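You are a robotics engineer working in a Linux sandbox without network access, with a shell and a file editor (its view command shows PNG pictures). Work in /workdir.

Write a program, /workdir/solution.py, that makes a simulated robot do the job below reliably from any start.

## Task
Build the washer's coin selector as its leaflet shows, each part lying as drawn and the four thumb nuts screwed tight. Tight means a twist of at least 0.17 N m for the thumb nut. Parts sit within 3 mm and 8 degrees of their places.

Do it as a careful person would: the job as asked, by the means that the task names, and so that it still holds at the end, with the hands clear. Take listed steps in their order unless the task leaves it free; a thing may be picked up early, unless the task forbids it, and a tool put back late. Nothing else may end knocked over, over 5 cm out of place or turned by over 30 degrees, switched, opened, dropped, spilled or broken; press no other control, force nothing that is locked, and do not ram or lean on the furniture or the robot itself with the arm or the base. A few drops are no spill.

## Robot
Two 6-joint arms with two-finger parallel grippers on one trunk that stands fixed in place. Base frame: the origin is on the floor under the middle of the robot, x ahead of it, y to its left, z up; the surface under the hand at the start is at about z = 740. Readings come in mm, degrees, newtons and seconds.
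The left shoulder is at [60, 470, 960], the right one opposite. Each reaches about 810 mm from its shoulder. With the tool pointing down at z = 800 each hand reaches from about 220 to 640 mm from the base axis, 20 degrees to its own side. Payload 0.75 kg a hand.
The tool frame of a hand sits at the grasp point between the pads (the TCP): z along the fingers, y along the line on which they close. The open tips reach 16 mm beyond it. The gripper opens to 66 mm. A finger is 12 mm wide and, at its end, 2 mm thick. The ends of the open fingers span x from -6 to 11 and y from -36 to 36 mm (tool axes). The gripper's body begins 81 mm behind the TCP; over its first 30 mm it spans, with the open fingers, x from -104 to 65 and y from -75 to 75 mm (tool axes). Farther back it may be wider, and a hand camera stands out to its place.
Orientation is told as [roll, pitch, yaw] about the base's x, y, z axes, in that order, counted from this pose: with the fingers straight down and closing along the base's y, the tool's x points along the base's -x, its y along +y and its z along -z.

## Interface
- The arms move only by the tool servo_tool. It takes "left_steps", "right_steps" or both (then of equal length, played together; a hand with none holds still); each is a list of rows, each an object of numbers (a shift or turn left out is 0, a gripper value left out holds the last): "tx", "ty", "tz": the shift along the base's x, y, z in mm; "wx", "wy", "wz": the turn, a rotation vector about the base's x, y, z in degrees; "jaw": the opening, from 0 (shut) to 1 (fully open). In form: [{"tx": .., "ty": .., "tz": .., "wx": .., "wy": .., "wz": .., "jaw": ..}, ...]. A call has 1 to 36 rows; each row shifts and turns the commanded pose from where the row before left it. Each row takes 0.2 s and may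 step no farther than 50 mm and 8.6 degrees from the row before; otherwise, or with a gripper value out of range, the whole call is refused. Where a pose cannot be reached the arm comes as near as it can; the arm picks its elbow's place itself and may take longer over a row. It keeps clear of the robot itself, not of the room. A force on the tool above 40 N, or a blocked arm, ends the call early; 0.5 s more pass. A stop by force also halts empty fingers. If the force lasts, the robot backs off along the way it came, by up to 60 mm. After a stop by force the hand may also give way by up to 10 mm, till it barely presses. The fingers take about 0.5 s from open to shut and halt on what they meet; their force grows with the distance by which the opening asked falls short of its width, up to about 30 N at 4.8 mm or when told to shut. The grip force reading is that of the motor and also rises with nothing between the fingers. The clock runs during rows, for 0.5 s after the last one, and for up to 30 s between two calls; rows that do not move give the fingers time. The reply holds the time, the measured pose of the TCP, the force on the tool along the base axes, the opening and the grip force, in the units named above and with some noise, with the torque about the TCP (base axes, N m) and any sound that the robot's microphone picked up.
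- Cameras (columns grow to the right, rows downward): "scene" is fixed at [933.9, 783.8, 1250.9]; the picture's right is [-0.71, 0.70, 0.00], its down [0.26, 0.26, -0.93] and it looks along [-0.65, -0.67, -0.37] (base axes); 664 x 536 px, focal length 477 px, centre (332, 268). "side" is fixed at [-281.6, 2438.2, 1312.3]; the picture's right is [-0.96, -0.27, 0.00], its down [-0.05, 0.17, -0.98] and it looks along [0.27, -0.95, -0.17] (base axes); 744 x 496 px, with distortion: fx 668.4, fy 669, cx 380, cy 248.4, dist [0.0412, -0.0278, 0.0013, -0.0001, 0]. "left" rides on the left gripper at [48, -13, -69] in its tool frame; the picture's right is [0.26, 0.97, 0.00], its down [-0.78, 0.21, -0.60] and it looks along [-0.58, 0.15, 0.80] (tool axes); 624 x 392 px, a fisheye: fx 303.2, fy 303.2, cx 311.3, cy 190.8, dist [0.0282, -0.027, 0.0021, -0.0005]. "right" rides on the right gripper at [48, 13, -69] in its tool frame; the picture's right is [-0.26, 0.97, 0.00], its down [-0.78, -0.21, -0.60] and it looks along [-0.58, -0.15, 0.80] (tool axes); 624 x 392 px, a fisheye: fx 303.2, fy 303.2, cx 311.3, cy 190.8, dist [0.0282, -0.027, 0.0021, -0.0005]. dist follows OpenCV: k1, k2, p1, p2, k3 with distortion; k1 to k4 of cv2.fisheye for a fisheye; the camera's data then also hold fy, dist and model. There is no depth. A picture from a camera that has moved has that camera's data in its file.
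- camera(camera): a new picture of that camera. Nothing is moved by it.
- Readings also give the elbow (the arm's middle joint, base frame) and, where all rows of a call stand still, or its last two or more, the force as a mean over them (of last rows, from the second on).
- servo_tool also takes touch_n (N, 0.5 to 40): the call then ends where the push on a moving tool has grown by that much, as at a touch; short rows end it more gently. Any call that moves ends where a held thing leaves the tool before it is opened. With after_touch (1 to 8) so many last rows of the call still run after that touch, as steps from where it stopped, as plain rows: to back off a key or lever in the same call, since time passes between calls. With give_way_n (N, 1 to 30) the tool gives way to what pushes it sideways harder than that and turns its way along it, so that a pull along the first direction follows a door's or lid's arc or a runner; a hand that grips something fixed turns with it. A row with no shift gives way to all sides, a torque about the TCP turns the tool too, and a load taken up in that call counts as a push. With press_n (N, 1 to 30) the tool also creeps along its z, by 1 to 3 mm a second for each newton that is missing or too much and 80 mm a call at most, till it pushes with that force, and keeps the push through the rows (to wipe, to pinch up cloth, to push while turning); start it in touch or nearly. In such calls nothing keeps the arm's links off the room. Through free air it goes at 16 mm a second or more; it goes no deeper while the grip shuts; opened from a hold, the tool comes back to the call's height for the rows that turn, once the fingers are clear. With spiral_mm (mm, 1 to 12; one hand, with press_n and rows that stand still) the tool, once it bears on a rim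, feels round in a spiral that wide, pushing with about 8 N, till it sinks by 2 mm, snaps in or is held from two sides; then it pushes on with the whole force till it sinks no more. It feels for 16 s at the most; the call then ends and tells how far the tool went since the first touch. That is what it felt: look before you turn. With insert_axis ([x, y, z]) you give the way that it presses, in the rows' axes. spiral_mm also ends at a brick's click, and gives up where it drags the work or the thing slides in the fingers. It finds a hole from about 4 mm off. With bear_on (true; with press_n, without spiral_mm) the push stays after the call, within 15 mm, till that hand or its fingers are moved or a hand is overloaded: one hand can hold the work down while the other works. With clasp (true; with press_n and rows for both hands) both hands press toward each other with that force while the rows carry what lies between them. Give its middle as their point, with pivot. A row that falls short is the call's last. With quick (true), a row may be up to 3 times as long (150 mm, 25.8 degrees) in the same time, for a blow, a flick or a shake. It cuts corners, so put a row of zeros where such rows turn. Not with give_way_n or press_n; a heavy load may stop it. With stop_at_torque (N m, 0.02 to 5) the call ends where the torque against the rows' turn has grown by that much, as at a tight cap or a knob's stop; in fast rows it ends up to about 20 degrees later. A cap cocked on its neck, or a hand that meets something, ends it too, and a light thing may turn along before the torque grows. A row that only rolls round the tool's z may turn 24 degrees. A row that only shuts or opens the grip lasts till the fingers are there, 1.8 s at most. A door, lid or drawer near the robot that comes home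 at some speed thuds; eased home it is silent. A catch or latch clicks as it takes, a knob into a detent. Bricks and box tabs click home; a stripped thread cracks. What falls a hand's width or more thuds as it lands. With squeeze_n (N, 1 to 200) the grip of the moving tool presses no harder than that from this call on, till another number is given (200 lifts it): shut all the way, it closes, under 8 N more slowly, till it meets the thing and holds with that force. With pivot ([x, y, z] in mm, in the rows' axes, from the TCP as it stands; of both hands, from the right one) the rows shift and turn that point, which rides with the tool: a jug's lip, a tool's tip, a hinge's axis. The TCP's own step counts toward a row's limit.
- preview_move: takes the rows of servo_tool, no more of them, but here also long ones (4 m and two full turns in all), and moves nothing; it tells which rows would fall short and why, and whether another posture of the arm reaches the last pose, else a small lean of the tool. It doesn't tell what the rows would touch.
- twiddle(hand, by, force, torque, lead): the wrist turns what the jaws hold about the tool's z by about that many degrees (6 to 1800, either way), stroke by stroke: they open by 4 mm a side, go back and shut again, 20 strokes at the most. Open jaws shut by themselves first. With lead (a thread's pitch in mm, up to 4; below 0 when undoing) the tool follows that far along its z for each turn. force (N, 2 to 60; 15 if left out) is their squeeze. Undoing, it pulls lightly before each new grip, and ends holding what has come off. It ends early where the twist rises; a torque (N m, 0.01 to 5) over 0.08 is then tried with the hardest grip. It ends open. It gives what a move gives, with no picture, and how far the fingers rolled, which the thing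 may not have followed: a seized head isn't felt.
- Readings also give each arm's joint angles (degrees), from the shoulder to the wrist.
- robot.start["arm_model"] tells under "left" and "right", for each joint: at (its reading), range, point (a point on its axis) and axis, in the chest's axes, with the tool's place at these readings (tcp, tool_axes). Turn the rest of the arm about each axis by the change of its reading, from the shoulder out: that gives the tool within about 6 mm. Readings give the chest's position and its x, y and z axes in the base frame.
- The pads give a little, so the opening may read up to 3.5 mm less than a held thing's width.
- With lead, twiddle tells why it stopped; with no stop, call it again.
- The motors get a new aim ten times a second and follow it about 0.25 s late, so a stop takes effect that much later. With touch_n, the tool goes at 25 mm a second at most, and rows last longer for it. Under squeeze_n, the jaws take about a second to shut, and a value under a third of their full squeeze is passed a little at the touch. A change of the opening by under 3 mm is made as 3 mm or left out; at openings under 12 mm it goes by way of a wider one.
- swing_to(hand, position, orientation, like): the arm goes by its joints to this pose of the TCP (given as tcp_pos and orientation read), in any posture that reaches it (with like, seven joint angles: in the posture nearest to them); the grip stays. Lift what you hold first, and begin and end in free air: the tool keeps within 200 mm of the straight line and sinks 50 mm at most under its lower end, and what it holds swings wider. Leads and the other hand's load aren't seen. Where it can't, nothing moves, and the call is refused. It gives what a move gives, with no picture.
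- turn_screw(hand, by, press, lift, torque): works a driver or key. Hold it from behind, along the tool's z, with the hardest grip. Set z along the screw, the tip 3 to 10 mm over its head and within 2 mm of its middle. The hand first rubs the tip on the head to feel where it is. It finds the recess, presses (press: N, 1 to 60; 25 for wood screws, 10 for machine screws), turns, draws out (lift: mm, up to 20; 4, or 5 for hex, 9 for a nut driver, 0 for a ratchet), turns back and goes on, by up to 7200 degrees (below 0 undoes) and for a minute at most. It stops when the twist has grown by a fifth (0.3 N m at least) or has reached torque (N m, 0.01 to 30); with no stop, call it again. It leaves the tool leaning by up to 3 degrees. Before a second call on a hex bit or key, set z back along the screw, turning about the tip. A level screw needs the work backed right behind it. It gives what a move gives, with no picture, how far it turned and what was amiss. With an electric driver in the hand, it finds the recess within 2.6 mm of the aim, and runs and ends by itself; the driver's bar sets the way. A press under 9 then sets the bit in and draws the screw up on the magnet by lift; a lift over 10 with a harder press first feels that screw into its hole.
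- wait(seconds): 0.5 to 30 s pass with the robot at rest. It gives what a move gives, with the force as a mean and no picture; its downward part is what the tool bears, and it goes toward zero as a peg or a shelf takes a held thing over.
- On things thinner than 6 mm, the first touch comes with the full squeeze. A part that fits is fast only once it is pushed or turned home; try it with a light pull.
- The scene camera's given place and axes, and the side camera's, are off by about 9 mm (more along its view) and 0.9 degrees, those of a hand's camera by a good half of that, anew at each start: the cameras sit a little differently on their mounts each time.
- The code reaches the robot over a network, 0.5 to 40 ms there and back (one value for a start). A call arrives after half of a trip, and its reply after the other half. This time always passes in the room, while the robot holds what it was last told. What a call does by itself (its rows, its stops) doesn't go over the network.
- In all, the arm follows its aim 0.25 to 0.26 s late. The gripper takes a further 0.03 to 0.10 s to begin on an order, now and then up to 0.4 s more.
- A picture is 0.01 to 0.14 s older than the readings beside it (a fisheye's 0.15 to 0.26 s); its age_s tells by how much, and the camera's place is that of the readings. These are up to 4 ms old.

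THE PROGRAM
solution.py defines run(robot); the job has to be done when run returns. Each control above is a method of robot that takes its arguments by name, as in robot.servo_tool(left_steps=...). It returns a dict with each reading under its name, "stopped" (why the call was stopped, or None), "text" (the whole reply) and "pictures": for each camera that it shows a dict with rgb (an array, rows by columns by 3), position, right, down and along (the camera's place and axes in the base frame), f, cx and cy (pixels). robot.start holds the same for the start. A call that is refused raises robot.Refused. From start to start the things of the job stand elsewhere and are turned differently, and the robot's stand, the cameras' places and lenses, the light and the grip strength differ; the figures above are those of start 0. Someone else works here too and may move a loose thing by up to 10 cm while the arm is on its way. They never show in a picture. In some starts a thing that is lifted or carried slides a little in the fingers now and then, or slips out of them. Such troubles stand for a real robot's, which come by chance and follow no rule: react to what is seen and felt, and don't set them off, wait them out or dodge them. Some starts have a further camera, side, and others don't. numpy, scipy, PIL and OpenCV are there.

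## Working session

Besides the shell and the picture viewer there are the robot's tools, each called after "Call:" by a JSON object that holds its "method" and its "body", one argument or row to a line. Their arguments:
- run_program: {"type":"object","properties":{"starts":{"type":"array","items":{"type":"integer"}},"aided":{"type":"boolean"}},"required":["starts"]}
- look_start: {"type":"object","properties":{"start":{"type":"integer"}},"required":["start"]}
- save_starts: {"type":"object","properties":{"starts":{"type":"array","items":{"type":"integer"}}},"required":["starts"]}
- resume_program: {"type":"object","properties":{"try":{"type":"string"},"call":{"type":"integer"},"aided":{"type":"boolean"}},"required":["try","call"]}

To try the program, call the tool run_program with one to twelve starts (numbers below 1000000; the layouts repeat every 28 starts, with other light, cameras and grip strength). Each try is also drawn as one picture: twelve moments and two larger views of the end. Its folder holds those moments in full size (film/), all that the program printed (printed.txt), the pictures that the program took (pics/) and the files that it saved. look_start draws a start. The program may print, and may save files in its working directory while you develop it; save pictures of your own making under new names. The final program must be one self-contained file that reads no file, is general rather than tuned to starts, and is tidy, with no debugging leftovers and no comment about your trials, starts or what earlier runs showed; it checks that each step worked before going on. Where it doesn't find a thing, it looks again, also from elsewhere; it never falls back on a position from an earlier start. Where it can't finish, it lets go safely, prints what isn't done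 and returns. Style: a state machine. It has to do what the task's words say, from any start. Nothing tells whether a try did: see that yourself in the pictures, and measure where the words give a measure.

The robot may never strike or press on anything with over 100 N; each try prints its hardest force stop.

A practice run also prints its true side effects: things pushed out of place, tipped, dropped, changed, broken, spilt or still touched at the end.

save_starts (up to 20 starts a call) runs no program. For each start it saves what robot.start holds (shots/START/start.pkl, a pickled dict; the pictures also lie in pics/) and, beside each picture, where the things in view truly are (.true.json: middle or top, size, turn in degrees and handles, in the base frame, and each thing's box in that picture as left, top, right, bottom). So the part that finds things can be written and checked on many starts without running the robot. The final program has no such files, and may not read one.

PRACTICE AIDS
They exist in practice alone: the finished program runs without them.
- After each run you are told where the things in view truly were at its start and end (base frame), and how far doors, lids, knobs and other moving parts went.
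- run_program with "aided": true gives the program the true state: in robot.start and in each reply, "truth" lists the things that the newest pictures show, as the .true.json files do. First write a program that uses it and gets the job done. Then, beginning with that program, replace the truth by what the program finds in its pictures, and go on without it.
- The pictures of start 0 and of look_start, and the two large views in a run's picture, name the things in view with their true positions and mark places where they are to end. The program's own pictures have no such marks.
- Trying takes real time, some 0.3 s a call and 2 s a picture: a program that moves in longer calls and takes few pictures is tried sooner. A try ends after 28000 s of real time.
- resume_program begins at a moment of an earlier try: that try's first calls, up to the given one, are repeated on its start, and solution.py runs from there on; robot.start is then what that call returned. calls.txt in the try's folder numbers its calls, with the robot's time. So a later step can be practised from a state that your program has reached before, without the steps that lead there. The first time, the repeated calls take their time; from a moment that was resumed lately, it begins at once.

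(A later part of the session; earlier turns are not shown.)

Call:
{"method": "run_program", "body": {
  "starts": [53,54,28,29,31,32,33,34,35,36,37,38]
}}

```text
start 53: the program ran to its end; ended at 2390 s after 1384 calls; force stops 0; side effects: none; picture: runs/036_start53/film.png
truly, at the start (base frame, mm): long coin ramp middle [364.0, 49.0, 758.0], turned 149.0 degrees; short coin ramp middle [317.0, -324.0, 758.0], turned -151.0 degrees; parting wedge middle [518.0, -268.0, 758.0], turned 160.0 degrees; brake magnet middle [428.0, -128.0, 758.0], turned 8.0 degrees; gauge roller middle [399.0, -378.0, 758.0], turned 65.0 degrees; bounce anvil middle [578.0, -322.0, 758.0], turned -43.0 degrees; coin cradle middle [445.0, 138.0, 758.0], turned -50.0 degrees; return lever middle [387.0, -301.0, 758.0], turned 69.0 degrees; counting switch middle [346.0, -43.0, 758.0], turned 4.0 degrees; selector cover middle [540.0, 275.0, 776.0], turned -90.0 degrees; cover spacer middle [300.0, -43.0, 759.0], turned 11.0 degrees; cover spacer middle [599.0, 12.0, 759.0], turned 78.0 degrees; cover spacer middle [300.0, 273.0, 759.0], turned 95.0 degrees; cover spacer middle [424.0, 411.0, 759.0], turned 134.0 degrees; thumb nut middle [324.0, 217.0, 757.0], turned -81.0 degrees; thumb nut middle [611.0, 96.0, 757.0], turned -34.0 degrees
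truly, at the end (base frame, mm): long coin ramp middle [513.0, 34.0, 768.0], turned 76.0 degrees; short coin ramp middle [473.0, -37.0, 768.0], turned 108.0 degrees; parting wedge middle [437.0, 1.0, 768.0], turned -90.0 degrees; brake magnet middle [538.0, -5.0, 768.0], turned -76.0 degrees; gauge roller middle [515.0, -33.0, 768.0], turned 60.0 degrees; bounce anvil middle [497.0, -81.0, 768.0], turned -90.0 degrees; coin cradle middle [471.0, 25.0, 768.0], turned -89.0 degrees; return lever middle [476.0, 88.0, 768.0], turned -89.0 degrees; counting switch middle [440.0, -45.0, 768.0], turned -90.0 degrees; selector cover middle [485.0, 1.0, 788.0], turned -90.0 degrees; cover spacer middle [432.0, -82.0, 769.0], turned 161.0 degrees; cover spacer middle [538.0, 84.0, 769.0], turned 34.0 degrees; cover spacer middle [431.0, 84.0, 769.0], turned -132.0 degrees; cover spacer middle [538.0, -82.0, 769.0], turned 104.0 degrees; thumb nut middle [537.0, 84.0, 787.0], turned -115.0 degrees; thumb nut middle [431.0, 84.0, 787.0], turned -116.0 degrees
The coin selector is built.
MB 303 calls 1384 real 3790 cpu 85

start 54: the program ran to its end; ended at 2199 s after 1323 calls; force stops 0; side effects: none; picture: runs/036_start54/film.png
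truly, at the start (base frame, mm): long coin ramp middle [604.0, -132.0, 758.0], turned 24.0 degrees; short coin ramp middle [512.0, -306.0, 758.0], turned -55.0 degrees; parting wedge middle [591.0, 136.0, 758.0], turned -41.0 degrees; brake magnet middle [667.0, -133.0, 747.0], turned 63.0 degrees; gauge roller middle [353.0, -243.0, 758.0], turned 30.0 degrees; bounce anvil middle [471.0, -352.0, 758.0], turned -71.0 degrees; coin cradle middle [466.0, -202.0, 758.0], turned -75.0 degrees; return lever middle [566.0, -326.0, 758.0], turned -117.0 degrees; counting switch middle [321.0, -113.0, 758.0], turned -141.0 degrees; selector cover middle [540.0, 325.0, 776.0], turned -90.0 degrees; cover spacer middle [633.0, 37.0, 748.0], turned -49.0 degrees; cover spacer middle [521.0, 203.0, 759.0], turned -7.0 degrees; cover spacer middle [420.0, 340.0, 759.0], turned -90.0 degrees; cover spacer middle [449.0, 425.0, 759.0], turned 99.0 degrees; thumb nut middle [429.0, -107.0, 757.0], turned 72.0 degrees; thumb nut middle [290.0, 70.0, 757.0], turned 73.0 degrees
truly, at the end (base frame, mm): long coin ramp middle [513.0, 83.0, 768.0], turned -104.0 degrees; short coin ramp middle [472.0, 12.0, 768.0], turned 108.0 degrees; parting wedge middle [437.0, 51.0, 768.0], turned -90.0 degrees; brake magnet middle [537.0, 43.0, 768.0], turned -119.0 degrees; gauge roller middle [514.0, 15.0, 768.0], turned -91.0 degrees; bounce anvil middle [496.0, -32.0, 768.0], turned 91.0 degrees; coin cradle middle [471.0, 73.0, 768.0], turned -90.0 degrees; return lever middle [478.0, 137.0, 768.0], turned -91.0 degrees; counting switch middle [439.0, 4.0, 768.0], turned -90.0 degrees; selector cover middle [484.0, 50.0, 788.0], turned -90.0 degrees; cover spacer middle [537.0, -34.0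, 769.0], turned -94.0 degrees; cover spacer middle [538.0, 132.0, 769.0], turned 36.0 degrees; cover spacer middle [433.0, 133.0, 769.0], turned -165.0 degrees; cover spacer middle [430.0, -32.0, 769.0], turned -96.0 degrees; thumb nut middle [431.0, -33.0, 787.0], turned 143.0 degrees; thumb nut middle [537.0, -34.0, 787.0], turned 70.0 degrees
The coin selector is built.
MB 303 calls 1323 real 3489 cpu 90

start 28: the program ran to its end; ended at 2180 s after 1289 calls; force stops 0; side effects: none; picture: runs/036_start28/film.png
truly, at the start (base frame, mm): long coin ramp middle [622.0, -208.0, 757.0], turned -151.0 degrees; short coin ramp middle [527.0, -339.0, 758.0], turned 58.0 degrees; parting wedge middle [331.0, -47.0, 758.0], turned 175.0 degrees; brake magnet middle [311.0, -103.0, 758.0], turned 92.0 degrees; gauge roller middle [374.0, -380.0, 758.0], turned -147.0 degrees; bounce anvil middle [355.0, -417.0, 758.0], turned 120.0 degrees; coin cradle middle [389.0, 5.0, 758.0], turned -87.0 degrees; return lever middle [559.0, -452.0, 758.0], turned -147.0 degrees; counting switch middle [468.0, -230.0, 758.0], turned 111.0 degrees; selector cover middle [540.0, 225.0, 776.0], turned -90.0 degrees; cover spacer middle [387.0, -83.0, 759.0], turned -69.0 degrees; cover spacer middle [293.0, -31.0, 759.0], turned -106.0 degrees; cover spacer middle [420.0, 240.0, 759.0], turned -90.0 degrees; cover spacer middle [481.0, 357.0, 759.0], turned 135.0 degrees; thumb nut middle [315.0, 103.0, 757.0], turned -174.0 degrees; thumb nut middle [348.0, -119.0, 757.0], turned -95.0 degrees
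truly, at the end (base frame, mm): long coin ramp middle [510.0, -17.0, 768.0], turned -104.0 degrees; short coin ramp middle [469.0, -88.0, 768.0], turned -73.0 degrees; parting wedge middle [435.0, -48.0, 768.0], turned -91.0 degrees; brake magnet middle [535.0, -56.0, 768.0], turned 11.0 degrees; gauge roller middle [511.0, -84.0, 768.0], turned 106.0 degrees; bounce anvil middle [493.0, -132.0, 768.0], turned -91.0 degrees; coin cradle middle [469.0, -27.0, 768.0], turned -91.0 degrees; return lever middle [475.0, 37.0, 768.0], turned -91.0 degrees; counting switch middle [437.0, -95.0, 768.0], turned -91.0 degrees; selector cover middle [483.0, -49.0, 788.0], turned -91.0 degrees; cover spacer middle [427.0, -132.0, 769.0], turned 38.0 degrees; cover spacer middle [534.0, -133.0, 769.0], turned -171.0 degrees; cover spacer middle [431.0, 35.0, 769.0], turned -172.0 degrees; cover spacer middle [537.0, 32.0, 769.0], turned -156.0 degrees; thumb nut middle [428.0, -132.0, 787.0], turned 112.0 degrees; thumb nut middle [534.0, -133.0, 787.0], turned -123.0 degrees
The coin selector is built.
MB 311 calls 1289 real 3483 cpu 85

start 29: the program ran to its end; ended at 2174 s after 1218 calls; force stops 0; side effects: none; picture: runs/036_start29/film.png
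truly, at the start (base frame, mm): long coin ramp middle [315.0, -103.0, 758.0], turned -119.0 degrees; short coin ramp middle [504.0, -467.0, 758.0], turned 173.0 degrees; parting wedge middle [585.0, 24.0, 758.0], turned -28.0 degrees; brake magnet middle [469.0, -201.0, 758.0], turned 117.0 degrees; gauge roller middle [583.0, -350.0, 758.0], turned 83.0 degrees; bounce anvil middle [614.0, -405.0, 758.0], turned -53.0 degrees; coin cradle middle [634.0, -164.0, 751.0], turned 95.0 degrees; return lever middle [392.0, -346.0, 758.0], turned 68.0 degrees; counting switch middle [454.0, -281.0, 758.0], turned 30.0 degrees; selector cover middle [540.0, 225.0, 776.0], turned -90.0 degrees; cover spacer middle [599.0, -133.0, 759.0], turned -42.0 degrees; cover spacer middle [302.0, 53.0, 759.0], turned -133.0 degrees; cover spacer middle [320.0, 252.0, 759.0], turned -3.0 degrees; cover spacer middle [355.0, 366.0, 759.0], turned 124.0 degrees; thumb nut middle [379.0, -25.0, 757.0], turned -122.0 degrees; thumb nut middle [344.0, 116.0, 757.0], turned 28.0 degrees
truly, at the end (base frame, mm): long coin ramp middle [514.0, -18.0, 768.0], turned 76.0 degrees; short coin ramp middle [474.0, -89.0, 768.0], turned 108.0 degrees; parting wedge middle [439.0, -50.0, 768.0], turned -90.0 degrees; brake magnet middle [539.0, -57.0, 768.0], turned 133.0 degrees; gauge roller middle [516.0, -84.0, 768.0], turned -60.0 degrees; bounce anvil middle [499.0, -133.0, 768.0], turned -90.0 degrees; coin cradle middle [472.0, -28.0, 768.0], turned -90.0 degrees; return lever middle [478.0, 37.0, 768.0], turned -90.0 degrees; counting switch middle [442.0, -96.0, 768.0], turned -90.0 degrees; selector cover middle [486.0, -50.0, 788.0], turned -90.0 degrees; cover spacer middle [433.0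, -134.0, 769.0], turned -86.0 degrees; cover spacer middle [539.0, -134.0, 769.0], turned 52.0 degrees; cover spacer middle [539.0, 33.0, 769.0], turned 31.0 degrees; cover spacer middle [433.0, 33.0, 769.0], turned 122.0 degrees; thumb nut middle [433.0, -133.0, 787.0], turned -63.0 degrees; thumb nut middle [539.0, -133.0, 787.0], turned -17.0 degrees
The coin selector is built.
MB 303 calls 1218 real 3436 cpu 96

start 31: the program ran to its end; ended at 2198 s after 1296 calls; force stops 0; side effects: none; picture: runs/036_start31/film.png
truly, at the start (base frame, mm): long coin ramp middle [575.0, -198.0, 758.0], turned -74.0 degrees; short coin ramp middle [510.0, -510.0, 746.0], turned 176.0 degrees; parting wedge middle [327.0, -170.0, 758.0], turned 104.0 degrees; brake magnet middle [392.0, -271.0, 758.0], turned -93.0 degrees; gauge roller middle [548.0, -427.0, 758.0], turned -70.0 degrees; bounce anvil middle [595.0, -396.0, 758.0], turned -147.0 degrees; coin cradle middle [632.0, -159.0, 750.0], turned -69.0 degrees; return lever middle [427.0, -410.0, 758.0], turned 169.0 degrees; counting switch middle [371.0, -52.0, 758.0], turned -107.0 degrees; selector cover middle [540.0, 225.0, 776.0], turned -90.0 degrees; cover spacer middle [604.0, -60.0, 759.0], turned -84.0 degrees; cover spacer middle [377.0, 30.0, 759.0], turned -170.0 degrees; cover spacer middle [315.0, 292.0, 759.0], turned 80.0 degrees; cover spacer middle [431.0, 324.0, 759.0], turned -104.0 degrees; thumb nut middle [579.0, 88.0, 757.0], turned -111.0 degrees; thumb nut middle [307.0, 54.0, 757.0], turned 1.0 degrees
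truly, at the end (base frame, mm): long coin ramp middle [508.0, -15.0, 768.0], turned -103.0 degrees; short coin ramp middle [469.0, -87.0, 768.0], turned -71.0 degrees; parting wedge middle [433.0, -49.0, 768.0], turned -89.0 degrees; brake magnet middle [533.0, -54.0, 768.0], turned 58.0 degrees; gauge roller middle [511.0, -82.0, 768.0], turned -113.0 degrees; bounce anvil middle [493.0, -131.0, 768.0], turned -90.0 degrees; coin cradle middle [466.0, -26.0, 768.0], turned -89.0 degrees; return lever middle [471.0, 38.0, 768.0], turned -89.0 degrees; counting switch middle [436.0, -95.0, 768.0], turned -89.0 degrees; selector cover middle [480.0, -49.0, 788.0], turned -89.0 degrees; cover spacer middle [535.0, -131.0, 769.0], turned -158.0 degrees; cover spacer middle [428.0, -132.0, 769.0], turned 25.0 degrees; cover spacer middle [532.0, 36.0, 769.0], turned -98.0 degrees; cover spacer middle [426.0, 33.0, 769.0], turned 140.0 degrees; thumb nut middle [532.0, 35.0, 787.0], turned -113.0 degrees; thumb nut middle [534.0, -131.0, 787.0], turned -144.0 degrees
The coin selector is built.
MB 303 calls 1296 real 3379 cpu 75

start 32: the program ran to its end; ended at 2316 s after 1380 calls; force stops 0; side effects: none; picture: runs/036_start32/film.png
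truly, at the start (base frame, mm): long coin ramp middle [614.0, 76.0, 758.0], turned 30.0 degrees; short coin ramp middle [417.0, -317.0, 758.0], turned -4.0 degrees; parting wedge middle [364.0, 174.0, 758.0], turned -8.0 degrees; brake magnet middle [382.0, -46.0, 758.0], turned 162.0 degrees; gauge roller middle [372.0, -225.0, 758.0], turned -149.0 degrees; bounce anvil middle [608.0, -298.0, 758.0], turned -138.0 degrees; coin cradle middle [389.0, 17.0, 758.0], turned -74.0 degrees; return lever middle [514.0, -250.0, 758.0], turned -16.0 degrees; counting switch middle [587.0, -19.0, 758.0], turned 23.0 degrees; selector cover middle [540.0, 375.0, 776.0], turned -90.0 degrees; cover spacer middle [295.0, 82.0, 759.0], turned 128.0 degrees; cover spacer middle [306.0, 155.0, 759.0], turned 52.0 degrees; cover spacer middle [420.0, 390.0, 759.0], turned -90.0 degrees; cover spacer middle [396.0, 564.0, 746.0], turned 2.0 degrees; thumb nut middle [632.0, 240.0, 748.0], turned 5.0 degrees; thumb nut middle [379.0, 358.0, 757.0], turned 73.0 degrees
truly, at the end (base frame, mm): long coin ramp middle [513.0, 136.0, 768.0], turned -103.0 degrees; short coin ramp middle [474.0, 63.0, 768.0], turned 109.0 degrees; parting wedge middle [438.0, 102.0, 768.0], turned -89.0 degrees; brake magnet middle [539.0, 97.0, 768.0], turned -106.0 degrees; gauge roller middle [517.0, 68.0, 768.0], turned -71.0 degrees; bounce anvil middle [499.0, 20.0, 768.0], turned -90.0 degrees; coin cradle middle [472.0, 125.0, 768.0], turned -89.0 degrees; return lever middle [476.0, 189.0, 768.0], turned -89.0 degrees; counting switch middle [442.0, 56.0, 768.0], turned -90.0 degrees; selector cover middle [485.0, 102.0, 788.0], turned -89.0 degrees; cover spacer middle [540.0, 19.0,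 769.0], turned -169.0 degrees; cover spacer middle [537.0, 186.0, 769.0], turned 98.0 degrees; cover spacer middle [433.0, 18.0, 769.0], turned -97.0 degrees; thumb nut middle [540.0, 19.0, 787.0], turned -70.0 degrees; thumb nut middle [432.0, 184.0, 787.0], turned 31.0 degrees; thumb nut middle [434.0, 18.0, 787.0], turned 134.0 degrees
The coin selector is built.
MB 303 calls 1380 real 3575 cpu 84

start 33: the program ran to its end; ended at 2352 s after 1347 calls; force stops 0; side effects: none; picture: runs/036_start33/film.png
truly, at the start (base frame, mm): long coin ramp middle [369.0, -147.0, 758.0], turned -145.0 degrees; short coin ramp middle [396.0, -284.0, 758.0], turned 169.0 degrees; parting wedge middle [313.0, 111.0, 758.0], turned 136.0 degrees; brake magnet middle [546.0, -80.0, 758.0], turned -85.0 degrees; gauge roller middle [598.0, -251.0, 758.0], turned -14.0 degrees; bounce anvil middle [569.0, -372.0, 758.0], turned -16.0 degrees; coin cradle middle [634.0, -136.0, 747.0], turned -96.0 degrees; return lever middle [613.0, -328.0, 758.0], turned 96.0 degrees; counting switch middle [472.0, -203.0, 758.0], turned -118.0 degrees; selector cover middle [540.0, 325.0, 776.0], turned -90.0 degrees; cover spacer middle [299.0, -20.0, 759.0], turned -136.0 degrees; cover spacer middle [342.0, 52.0, 759.0], turned 156.0 degrees; cover spacer middle [311.0, 320.0, 759.0], turned 139.0 degrees; cover spacer middle [390.0, 397.0, 759.0], turned -113.0 degrees; thumb nut middle [383.0, 84.0, 757.0], turned 161.0 degrees; thumb nut middle [385.0, 152.0, 757.0], turned 37.0 degrees
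truly, at the end (base frame, mm): long coin ramp middle [509.0, 83.0, 768.0], turned 76.0 degrees; short coin ramp middle [469.0, 11.0, 768.0], turned -72.0 degrees; parting wedge middle [434.0, 50.0, 768.0], turned -90.0 degrees; brake magnet middle [534.0, 44.0, 768.0], turned -26.0 degrees; gauge roller middle [511.0, 16.0, 768.0], turned 120.0 degrees; bounce anvil middle [493.0, -32.0, 768.0], turned -90.0 degrees; coin cradle middle [467.0, 72.0, 768.0], turned -89.0 degrees; return lever middle [472.0, 137.0, 768.0], turned -89.0 degrees; counting switch middle [437.0, 3.0, 768.0], turned -90.0 degrees; selector cover middle [481.0, 50.0, 788.0], turned 90.0 degrees; cover spacer middle [534.0, -34.0, 769.0], turned 112.0 degrees; cover spacer middle [428.0, -34.0, 769.0], turned -139.0 degrees; cover spacer middle [534.0, 133.0, 769.0], turned -101.0 degrees; cover spacer middle [428.0, 132.0, 769.0], turned 68.0 degrees; thumb nut middle [429.0, -34.0, 787.0], turned 37.0 degrees; thumb nut middle [535.0, -33.0, 787.0], turned -20.0 degrees
The coin selector is built.
MB 304 calls 1347 real 3615 cpu 93

start 34: the program ran to its end; ended at 3001 s after 1818 calls; force stops 0; side effects: none; picture: runs/036_start34/film.png
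truly, at the start (base frame, mm): long coin ramp middle [524.0, -256.0, 758.0], turned -101.0 degrees; short coin ramp middle [592.0, -445.0, 758.0], turned 151.0 degrees; parting wedge middle [345.0, -128.0, 758.0], turned 90.0 degrees; brake magnet middle [366.0, -78.0, 758.0], turned 166.0 degrees; gauge roller middle [620.0, -383.0, 758.0], turned 23.0 degrees; bounce anvil middle [439.0, -396.0, 758.0], turned -125.0 degrees; coin cradle middle [621.0, -162.0, 758.0], turned 160.0 degrees; return lever middle [351.0, -301.0, 758.0], turned -53.0 degrees; counting switch middle [522.0, -129.0, 758.0], turned -29.0 degrees; selector cover middle [590.0, 275.0, 776.0], turned -90.0 degrees; cover spacer middle [380.0, 136.0, 759.0], turned -117.0 degrees; cover spacer middle [565.0, 120.0, 759.0], turned 66.0 degrees; cover spacer middle [410.0, 308.0, 759.0], turned 35.0 degrees; cover spacer middle [388.0, 440.0, 759.0], turned 0.0 degrees; thumb nut middle [421.0, -20.0, 757.0], turned 124.0 degrees; thumb nut middle [642.0, 67.0, 757.0], turned 167.0 degrees
truly, at the end (base frame, mm): long coin ramp middle [560.0, 35.0, 768.0], turned -105.0 degrees; short coin ramp middle [519.0, -36.0, 768.0], turned -73.0 degrees; parting wedge middle [484.0, 3.0, 768.0], turned -90.0 degrees; brake magnet middle [584.0, -5.0, 768.0], turned -97.0 degrees; gauge roller middle [561.0, -33.0, 768.0], turned 11.0 degrees; bounce anvil middle [542.0, -80.0, 768.0], turned -91.0 degrees; coin cradle middle [517.0, 25.0, 768.0], turned -91.0 degrees; return lever middle [524.0, 89.0, 768.0], turned -90.0 degrees; counting switch middle [486.0, -43.0, 768.0], turned -91.0 degrees; selector cover middle [531.0, 3.0, 788.0], turned -91.0 degrees; cover spacer middle [583.0,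 -81.0, 769.0], turned -176.0 degrees; cover spacer middle [585.0, 84.0, 769.0], turned -77.0 degrees; cover spacer middle [478.0, -81.0, 769.0], turned 32.0 degrees; thumb nut middle [583.0, -82.0, 787.0], turned 106.0 degrees; thumb nut middle [479.0, 85.0, 787.0], turned 86.0 degrees; thumb nut middle [477.0, -81.0, 787.0], turned -111.0 degrees
The coin selector is built.
MB 303 calls 1818 real 4744 cpu 121

start 35: the program ran to its end; ended at 2480 s after 1411 calls; force stops 0; side effects: none; picture: runs/036_start35/film.png
truly, at the start (base frame, mm): long coin ramp middle [340.0, -104.0, 758.0], turned -5.0 degrees; short coin ramp middle [424.0, -272.0, 758.0], turned -91.0 degrees; parting wedge middle [636.0, 141.0, 746.0], turned -69.0 degrees; brake magnet middle [420.0, -205.0, 758.0], turned 129.0 degrees; gauge roller middle [385.0, -295.0, 758.0], turned -17.0 degrees; bounce anvil middle [543.0, -325.0, 758.0], turned 16.0 degrees; coin cradle middle [320.0, 174.0, 758.0], turned 170.0 degrees; return lever middle [319.0, -265.0, 758.0], turned -99.0 degrees; counting switch middle [591.0, -38.0, 758.0], turned -106.0 degrees; selector cover middle [540.0, 325.0, 776.0], turned -90.0 degrees; cover spacer middle [520.0, -83.0, 759.0], turned 99.0 degrees; cover spacer middle [582.0, 171.0, 759.0], turned 91.0 degrees; cover spacer middle [304.0, 322.0, 759.0], turned -84.0 degrees; cover spacer middle [396.0, 388.0, 759.0], turned -57.0 degrees; thumb nut middle [675.0, 306.0, 746.0], turned 154.0 degrees; thumb nut middle [297.0, 89.0, 757.0], turned 70.0 degrees
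truly, at the end (base frame, mm): long coin ramp middle [513.0, 83.0, 768.0], turned 76.0 degrees; short coin ramp middle [472.0, 12.0, 768.0], turned -73.0 degrees; parting wedge middle [437.0, 51.0, 768.0], turned 89.0 degrees; brake magnet middle [537.0, 44.0, 768.0], turned 49.0 degrees; gauge roller middle [514.0, 16.0, 768.0], turned 123.0 degrees; bounce anvil middle [495.0, -32.0, 768.0], turned -91.0 degrees; coin cradle middle [471.0, 74.0, 768.0], turned -91.0 degrees; return lever middle [476.0, 138.0, 768.0], turned -90.0 degrees; counting switch middle [439.0, 5.0, 768.0], turned -90.0 degrees; selector cover middle [484.0, 50.0, 788.0], turned -90.0 degrees; cover spacer middle [536.0, -33.0, 769.0], turned 48.0 degrees; cover spacer middle [432.0, 134.0, 769.0], turned -72.0 degrees; cover spacer middle [430.0, -32.0, 769.0], turned 97.0 degrees; cover spacer middle [538.0, 133.0, 769.0], turned -52.0 degrees; thumb nut middle [430.0, -32.0, 787.0], turned 115.0 degrees; thumb nut middle [536.0, -33.0, 787.0], turned 87.0 degrees
The coin selector is built.
MB 304 calls 1411 real 3791 cpu 123

start 36: the program ran to its end; ended at 2263 s after 1366 calls; force stops 0; side effects: none; picture: runs/036_start36/film.png
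truly, at the start (base frame, mm): long coin ramp middle [651.0, 148.0, 747.0], turned -118.0 degrees; short coin ramp middle [464.0, -345.0, 758.0], turned -15.0 degrees; parting wedge middle [294.0, -10.0, 758.0], turned 124.0 degrees; brake magnet middle [599.0, -142.0, 758.0], turned -115.0 degrees; gauge roller middle [417.0, -284.0, 758.0], turned 50.0 degrees; bounce anvil middle [573.0, -356.0, 758.0], turned -119.0 degrees; coin cradle middle [324.0, -210.0, 758.0], turned -79.0 degrees; return lever middle [347.0, -285.0, 758.0], turned 24.0 degrees; counting switch middle [497.0, -137.0, 758.0], turned -36.0 degrees; selector cover middle [540.0, 325.0, 776.0], turned -90.0 degrees; cover spacer middle [348.0, -36.0, 759.0], turned 27.0 degrees; cover spacer middle [604.0, 204.0, 759.0], turned 40.0 degrees; cover spacer middle [388.0, 346.0, 759.0], turned -177.0 degrees; cover spacer middle [451.0, 512.0, 746.0], turned -2.0 degrees; thumb nut middle [447.0, -95.0, 757.0], turned -67.0 degrees; thumb nut middle [420.0, 209.0, 757.0], turned -164.0 degrees
truly, at the end (base frame, mm): long coin ramp middle [506.0, 85.0, 768.0], turned -104.0 degrees; short coin ramp middle [466.0, 13.0, 768.0], turned 108.0 degrees; parting wedge middle [431.0, 52.0, 768.0], turned -90.0 degrees; brake magnet middle [532.0, 45.0, 768.0], turned -56.0 degrees; gauge roller middle [508.0, 17.0, 768.0], turned -166.0 degrees; bounce anvil middle [490.0, -31.0, 768.0], turned -90.0 degrees; coin cradle middle [465.0, 74.0, 768.0], turned -90.0 degrees; return lever middle [470.0, 138.0, 768.0], turned -90.0 degrees; counting switch middle [434.0, 5.0, 768.0], turned -90.0 degrees; selector cover middle [479.0, 50.0, 788.0], turned -90.0 degrees; cover spacer middle [531.0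, -32.0, 769.0], turned -44.0 degrees; cover spacer middle [531.0, 135.0, 769.0], turned 33.0 degrees; cover spacer middle [426.0, -33.0, 769.0], turned -85.0 degrees; cover spacer middle [425.0, 134.0, 769.0], turned -81.0 degrees; thumb nut middle [531.0, -32.0, 787.0], turned 140.0 degrees; thumb nut middle [531.0, 134.0, 787.0], turned -106.0 degrees
The coin selector is built.
MB 304 calls 1366 real 3580 cpu 77

start 37: the program ran to its end; ended at 2348 s after 1372 calls; force stops 0; side effects: none; picture: runs/036_start37/film.png
truly, at the start (base frame, mm): long coin ramp middle [519.0, -134.0, 758.0], turned 26.0 degrees; short coin ramp middle [374.0, -313.0, 758.0], turned -131.0 degrees; parting wedge middle [336.0, 109.0, 758.0], turned 90.0 degrees; brake magnet middle [618.0, 122.0, 758.0], turned -152.0 degrees; gauge roller middle [635.0, -301.0, 749.0], turned -89.0 degrees; bounce anvil middle [541.0, -311.0, 758.0], turned -45.0 degrees; coin cradle middle [653.0, -123.0, 747.0], turned 63.0 degrees; return lever middle [448.0, -356.0, 758.0], turned 75.0 degrees; counting switch middle [318.0, -202.0, 758.0], turned -142.0 degrees; selector cover middle [540.0, 325.0, 776.0], turned -90.0 degrees; cover spacer middle [304.0, 282.0, 759.0], turned 17.0 degrees; cover spacer middle [353.0, 284.0, 759.0], turned 100.0 degrees; cover spacer middle [420.0, 340.0, 759.0], turned -90.0 degrees; cover spacer middle [374.0, 464.0, 759.0], turned -125.0 degrees; thumb nut middle [339.0, 37.0, 757.0], turned 5.0 degrees; thumb nut middle [298.0, 60.0, 757.0], turned 83.0 degrees
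truly, at the end (base frame, mm): long coin ramp middle [512.0, 82.0, 768.0], turned -105.0 degrees; short coin ramp middle [472.0, 11.0, 768.0], turned -73.0 degrees; parting wedge middle [437.0, 50.0, 768.0], turned -91.0 degrees; brake magnet middle [537.0, 42.0, 768.0], turned 179.0 degrees; gauge roller middle [514.0, 15.0, 768.0], turned -174.0 degrees; bounce anvil middle [494.0, -33.0, 768.0], turned -91.0 degrees; coin cradle middle [471.0, 72.0, 768.0], turned -90.0 degrees; return lever middle [477.0, 136.0, 768.0], turned -91.0 degrees; counting switch middle [438.0, 3.0, 768.0], turned -91.0 degrees; selector cover middle [484.0, 48.0, 788.0], turned -91.0 degrees; cover spacer middle [430.0, -33.0, 769.0], turned 55.0 degrees; cover spacer middle [538.0, 131.0, 769.0], turned -16.0 degrees; cover spacer middle [432.0, 133.0, 769.0], turned -86.0 degrees; cover spacer middle [536.0, -35.0, 769.0], turned 122.0 degrees; thumb nut middle [536.0, -35.0, 787.0], turned 37.0 degrees; thumb nut middle [430.0, -33.0, 788.0], turned -123.0 degrees
The coin selector is built.
MB 302 calls 1372 real 3646 cpu 91

start 38: the program ran to its end; ended at 2147 s after 1280 calls; force stops 0; side effects: none; picture: runs/036_start38/film.png
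truly, at the start (base frame, mm): long coin ramp middle [644.0, -140.0, 747.0], turned 91.0 degrees; short coin ramp middle [565.0, -371.0, 758.0], turned 38.0 degrees; parting wedge middle [374.0, -259.0, 758.0], turned -64.0 degrees; brake magnet middle [326.0, -309.0, 758.0], turned 154.0 degrees; gauge roller middle [377.0, -395.0, 758.0], turned -116.0 degrees; bounce anvil middle [527.0, -444.0, 758.0], turned -79.0 degrees; coin cradle middle [398.0, -200.0, 758.0], turned 33.0 degrees; return lever middle [417.0, -366.0, 758.0], turned 83.0 degrees; counting switch middle [435.0, -253.0, 758.0], turned -159.0 degrees; selector cover middle [540.0, 225.0, 776.0], turned -90.0 degrees; cover spacer middle [612.0, 63.0, 759.0], turned 69.0 degrees; cover spacer middle [655.0, 74.0, 748.0], turned 29.0 degrees; cover spacer middle [382.0, 258.0, 759.0], turned -48.0 degrees; cover spacer middle [386.0, 366.0, 759.0], turned 20.0 degrees; thumb nut middle [379.0, -46.0, 757.0], turned 34.0 degrees; thumb nut middle [315.0, 54.0, 757.0], turned 33.0 degrees
truly, at the end (base frame, mm): long coin ramp middle [512.0, -16.0, 768.0], turned 77.0 degrees; short coin ramp middle [472.0, -87.0, 768.0], turned -72.0 degrees; parting wedge middle [437.0, -50.0, 768.0], turned -90.0 degrees; brake magnet middle [537.0, -55.0, 768.0], turned 37.0 degrees; gauge roller middle [514.0, -83.0, 768.0], turned -177.0 degrees; bounce anvil middle [496.0, -131.0, 768.0], turned -90.0 degrees; coin cradle middle [471.0, -26.0, 768.0], turned -90.0 degrees; return lever middle [476.0, 38.0, 768.0], turned -90.0 degrees; counting switch middle [440.0, -96.0, 768.0], turned -90.0 degrees; selector cover middle [483.0, -48.0, 788.0], turned -90.0 degrees; cover spacer middle [538.0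, -131.0, 769.0], turned -172.0 degrees; cover spacer middle [537.0, 34.0, 769.0], turned -19.0 degrees; cover spacer middle [431.0, 34.0, 769.0], turned 12.0 degrees; cover spacer middle [431.0, -133.0, 769.0], turned 128.0 degrees; thumb nut middle [432.0, -132.0, 787.0], turned -66.0 degrees; thumb nut middle [538.0, -132.0, 787.0], turned -37.0 degrees
The coin selector is built.
MB 304 calls 1280 real 3378 cpu 74
```

```bash
cd /workdir && python3 dg.py 036_start37 036_start35 036_start34
```

```text
036_start37 (1370) SURVEY SEARCH |75 roller R>25/46 SET_DOW |93 roller L20/20 C.88 |131 shortr R20/20 C.89 |163 longra R>0/0 SET_DOW |187 longra L15/15 seen0.05 SEARCH |197 longra L15/16 C.90 |235 anvil R15/15 C.78 |268 magnet L>31/36 SET_DOW |288 magnet L20/20 C.68 |319 wedge L0/0 C.85 |359 switch R10/10 C.86 |394 lever R>1/0 SET_DOW |412 lever L5/5 C.73 |441 cradle R>35/23 SET_DOW |460 cradle L0/0 C.77 |500 spacer L0/0 C.73 |537 spacer L4/5 C.66 |574 spacer L14/15 C.72 |602 spacer L34/35 SLID P4(xy0.9,t0) C.74 INSPECT Iwedg.79(z-0.7,xy1.2,a0) |641 cover L10/10 C.61 |679 nut L0/0 C.84 [710! stroke left 288 0.09] TURN_NUx8 TQ [789! nip -0.03 friction 0.06 max 0.33] [803! nip -0.03 friction 0.06 max 0.37] |805 nut L5/5 C.81 [842! stroke left 160 12.02] TURN_NUx15 TQ [967! nip -0.26 friction -0.00 max 0.44] [980! nip -0.26 friction -0.00 max 0.29] |982 nut R0/0 C.79 [1016! stroke right 288 0.07] TURN_NUx8 TQ [1105! nip -0.05 friction 0.05 max 0.28] [1120! nip -0.05 friction 0.05 max 0.33] |1122 nut R20/20 C.71 [1159! stroke right 112 35.11] TURN_NUx20 TQ [1341! nip -0.03 friction -0.04 max 0.33] [1358! nip -0.03 friction -0.04 max 0.40] INSPECT FINISH 

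036_start35 (1409) SURVEY |71 roller R24/25 P1(xy0.6,t1) C.79 |98 shortr R15/16 C.91 |135 longra L21/20 seen0.05 SEARCH |147 longra R>1/0 SET_DOW |165 longra L15/15 C.91 |194 anvil R15/15 C.85 |233 magnet R35/35 SET_DOW |254 magnet L20/20 C.44(z1.5,xy2.4,a14) C.49(z0.9,xy2.7,a15) C.40(z1.2,xy2.4,a15) [293! not home] SEARCH |299 magnet L>19/7 |301 magnet L>40/46 |303 magnet L>23/13 |305 magnet L>20/8 |307 magnet L>19/11 |309 magnet L>21/2 seen0.46 SET_DOW |334 magnet L20/20 C.65 |372 wedge L>35/52 SET_DOW |391 wedge L0/0 |393 wedge L>15/52 SET_DOW |411 wedge L0/0 C.84 |442 switch R35/35 C.74 |471 lever R>0/0 SET_DOW |492 lever L0/0 C.80 |524 cradle L0/0 C.78 |552 spacer L5/5 C.74 |592 spacer L10/10 C.72 |617 spacer L15/15 P1(xy0.7,t1) p11(xy0.9,t8) C.74 |656 spacer R20/20 C.50 INSPECT |695 cover L10/10 C.63 |727 nut L5/5 C.69 [765! stroke left 160 11.99] TURN_NUx15 TQ [896! nip -0.27 friction 0.03 max 0.30] [920! nip -0.27 friction 0.03 max 0.31] |922 nut L0/0 C.82 [950! stroke left 288 0.04] TURN_NUx8 TQ [1025! nip -0.04 friction 0.02 max 0.36] [1035! nip -0.04 friction 0.02 max 0.33] |1037 nut R20/20 C.73 [1072! stroke right 112 35.02] TURN_NUx20 TQ [1240! nip -0.04 friction 0.00 max 0.27] [1264! nip -0.04 friction 0.00 max 0.29] |1266 nut L20/20 C.87 [1295! stroke right 288 0.07] TURN_NUx8 TQ [1385! nip -0.10 friction 0.05 max 0.31] [1396! nip -0.10 friction 0.05 max 0.32] INSPECT FINISH 

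036_start34 (1816) SURVEY |71 roller R25/25 C.89 |105 shortr R15/16 C.90 |136 longra R40/40 C.88 |167 anvil R15/15 C.75 |204 magnet R35/35 SET_DOW |222 magnet R35/35 P1(xy0.4,t0)x2 P1(xy0.2,t0) P2(xy2.2,t1) P2(xy0.9,t0) [284 servo_tool the right tool went since the first touch: [-1.7, -0.2, -0.2]] P1(xy0.2,t4) P1(xy0.8,t1) P1(xy1.0,t0) P0(xy1.0,t1) P1(xy0.5,t0) P2(xy1.3,t0) [327 servo_tool right hand out of reach, approached as far as the arm can: ro] P1(xy0.5,t4) P1(xy1.3,t1) P1(xy2.2,t1) P1(xy0.5,t0) P1(xy0.4,t1) SET_DOW |377 magnet R35/35 SET_DOW |396 magnet R35/35 P1(xy1.1,t5) SET_DOW |433 magnet R35/35 P1(xy4.0,t1)x2 P1(xy1.5,t2) P1(xy1.9,t0) P1(xy1.2,t1) [485 servo_tool the right tool went since the first touch: [-1.0, -1.8, -0.4]] P-0(xy1.7,t7) P-1(xy4.6,t4) P-1(xy4.8,t5) SET_DOW |525 magnet R35/35 seen0.48 P1(xy2.7,t3) P2(xy1.6,t4) p4(xy0.7,t2) p4(xy0.6,t2) C.67 |603 wedge R15/15 |605 wedge R15/15 |607 wedge R15/15 C.88 |638 switch R10/10 C.69 |676 lever R>10/10 SET_DOW |695 lever L10/10 C.80 |734 cradle R40/40 C.82 |769 spacer L15/15 C.76 |807 spacer L20/20 C.75 |842 spacer L35/35 C.68 |876 spacer R30/30 seen0.08 SEARCH |888 spacer R25/25 SET_DOW |908 spacer R25/25 C.50 INSPECT |955 cover L35/35 C.63 |993 nut L20/20 C.72 [1024! stroke left 96 30.07] TURN_NUx23 TQ [1234! nip -0.12 friction -0.02 max 0.38] [1243! nip -0.12 friction -0.02 max 0.27] |1245 nut R25/25 C.81 [1284! stroke right 80 29.77] TURN_NUx28 TQ [1518! nip -0.04 friction -0.06 max 0.32] [1531! nip -0.04 friction -0.06 max 0.30] |1533 nut L35/35 seen0.43 C.65(z3.3,xy1.5,a1) [1576! stroke right 288 0.32] TURN_NUx8 TQ [1663! nip -0.12 friction 0.04 max 0.29] [1687! nip -0.12 friction 0.04 max 0.28] |1689 nut L40/40 C.80 [1721! stroke left 288 0.30] TURN_NUx8 TQ [1797! nip -0.04 friction 0.04 max 0.27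] [1805! nip -0.04 friction 0.04 max 0.31] INSPECT FINISH 
```

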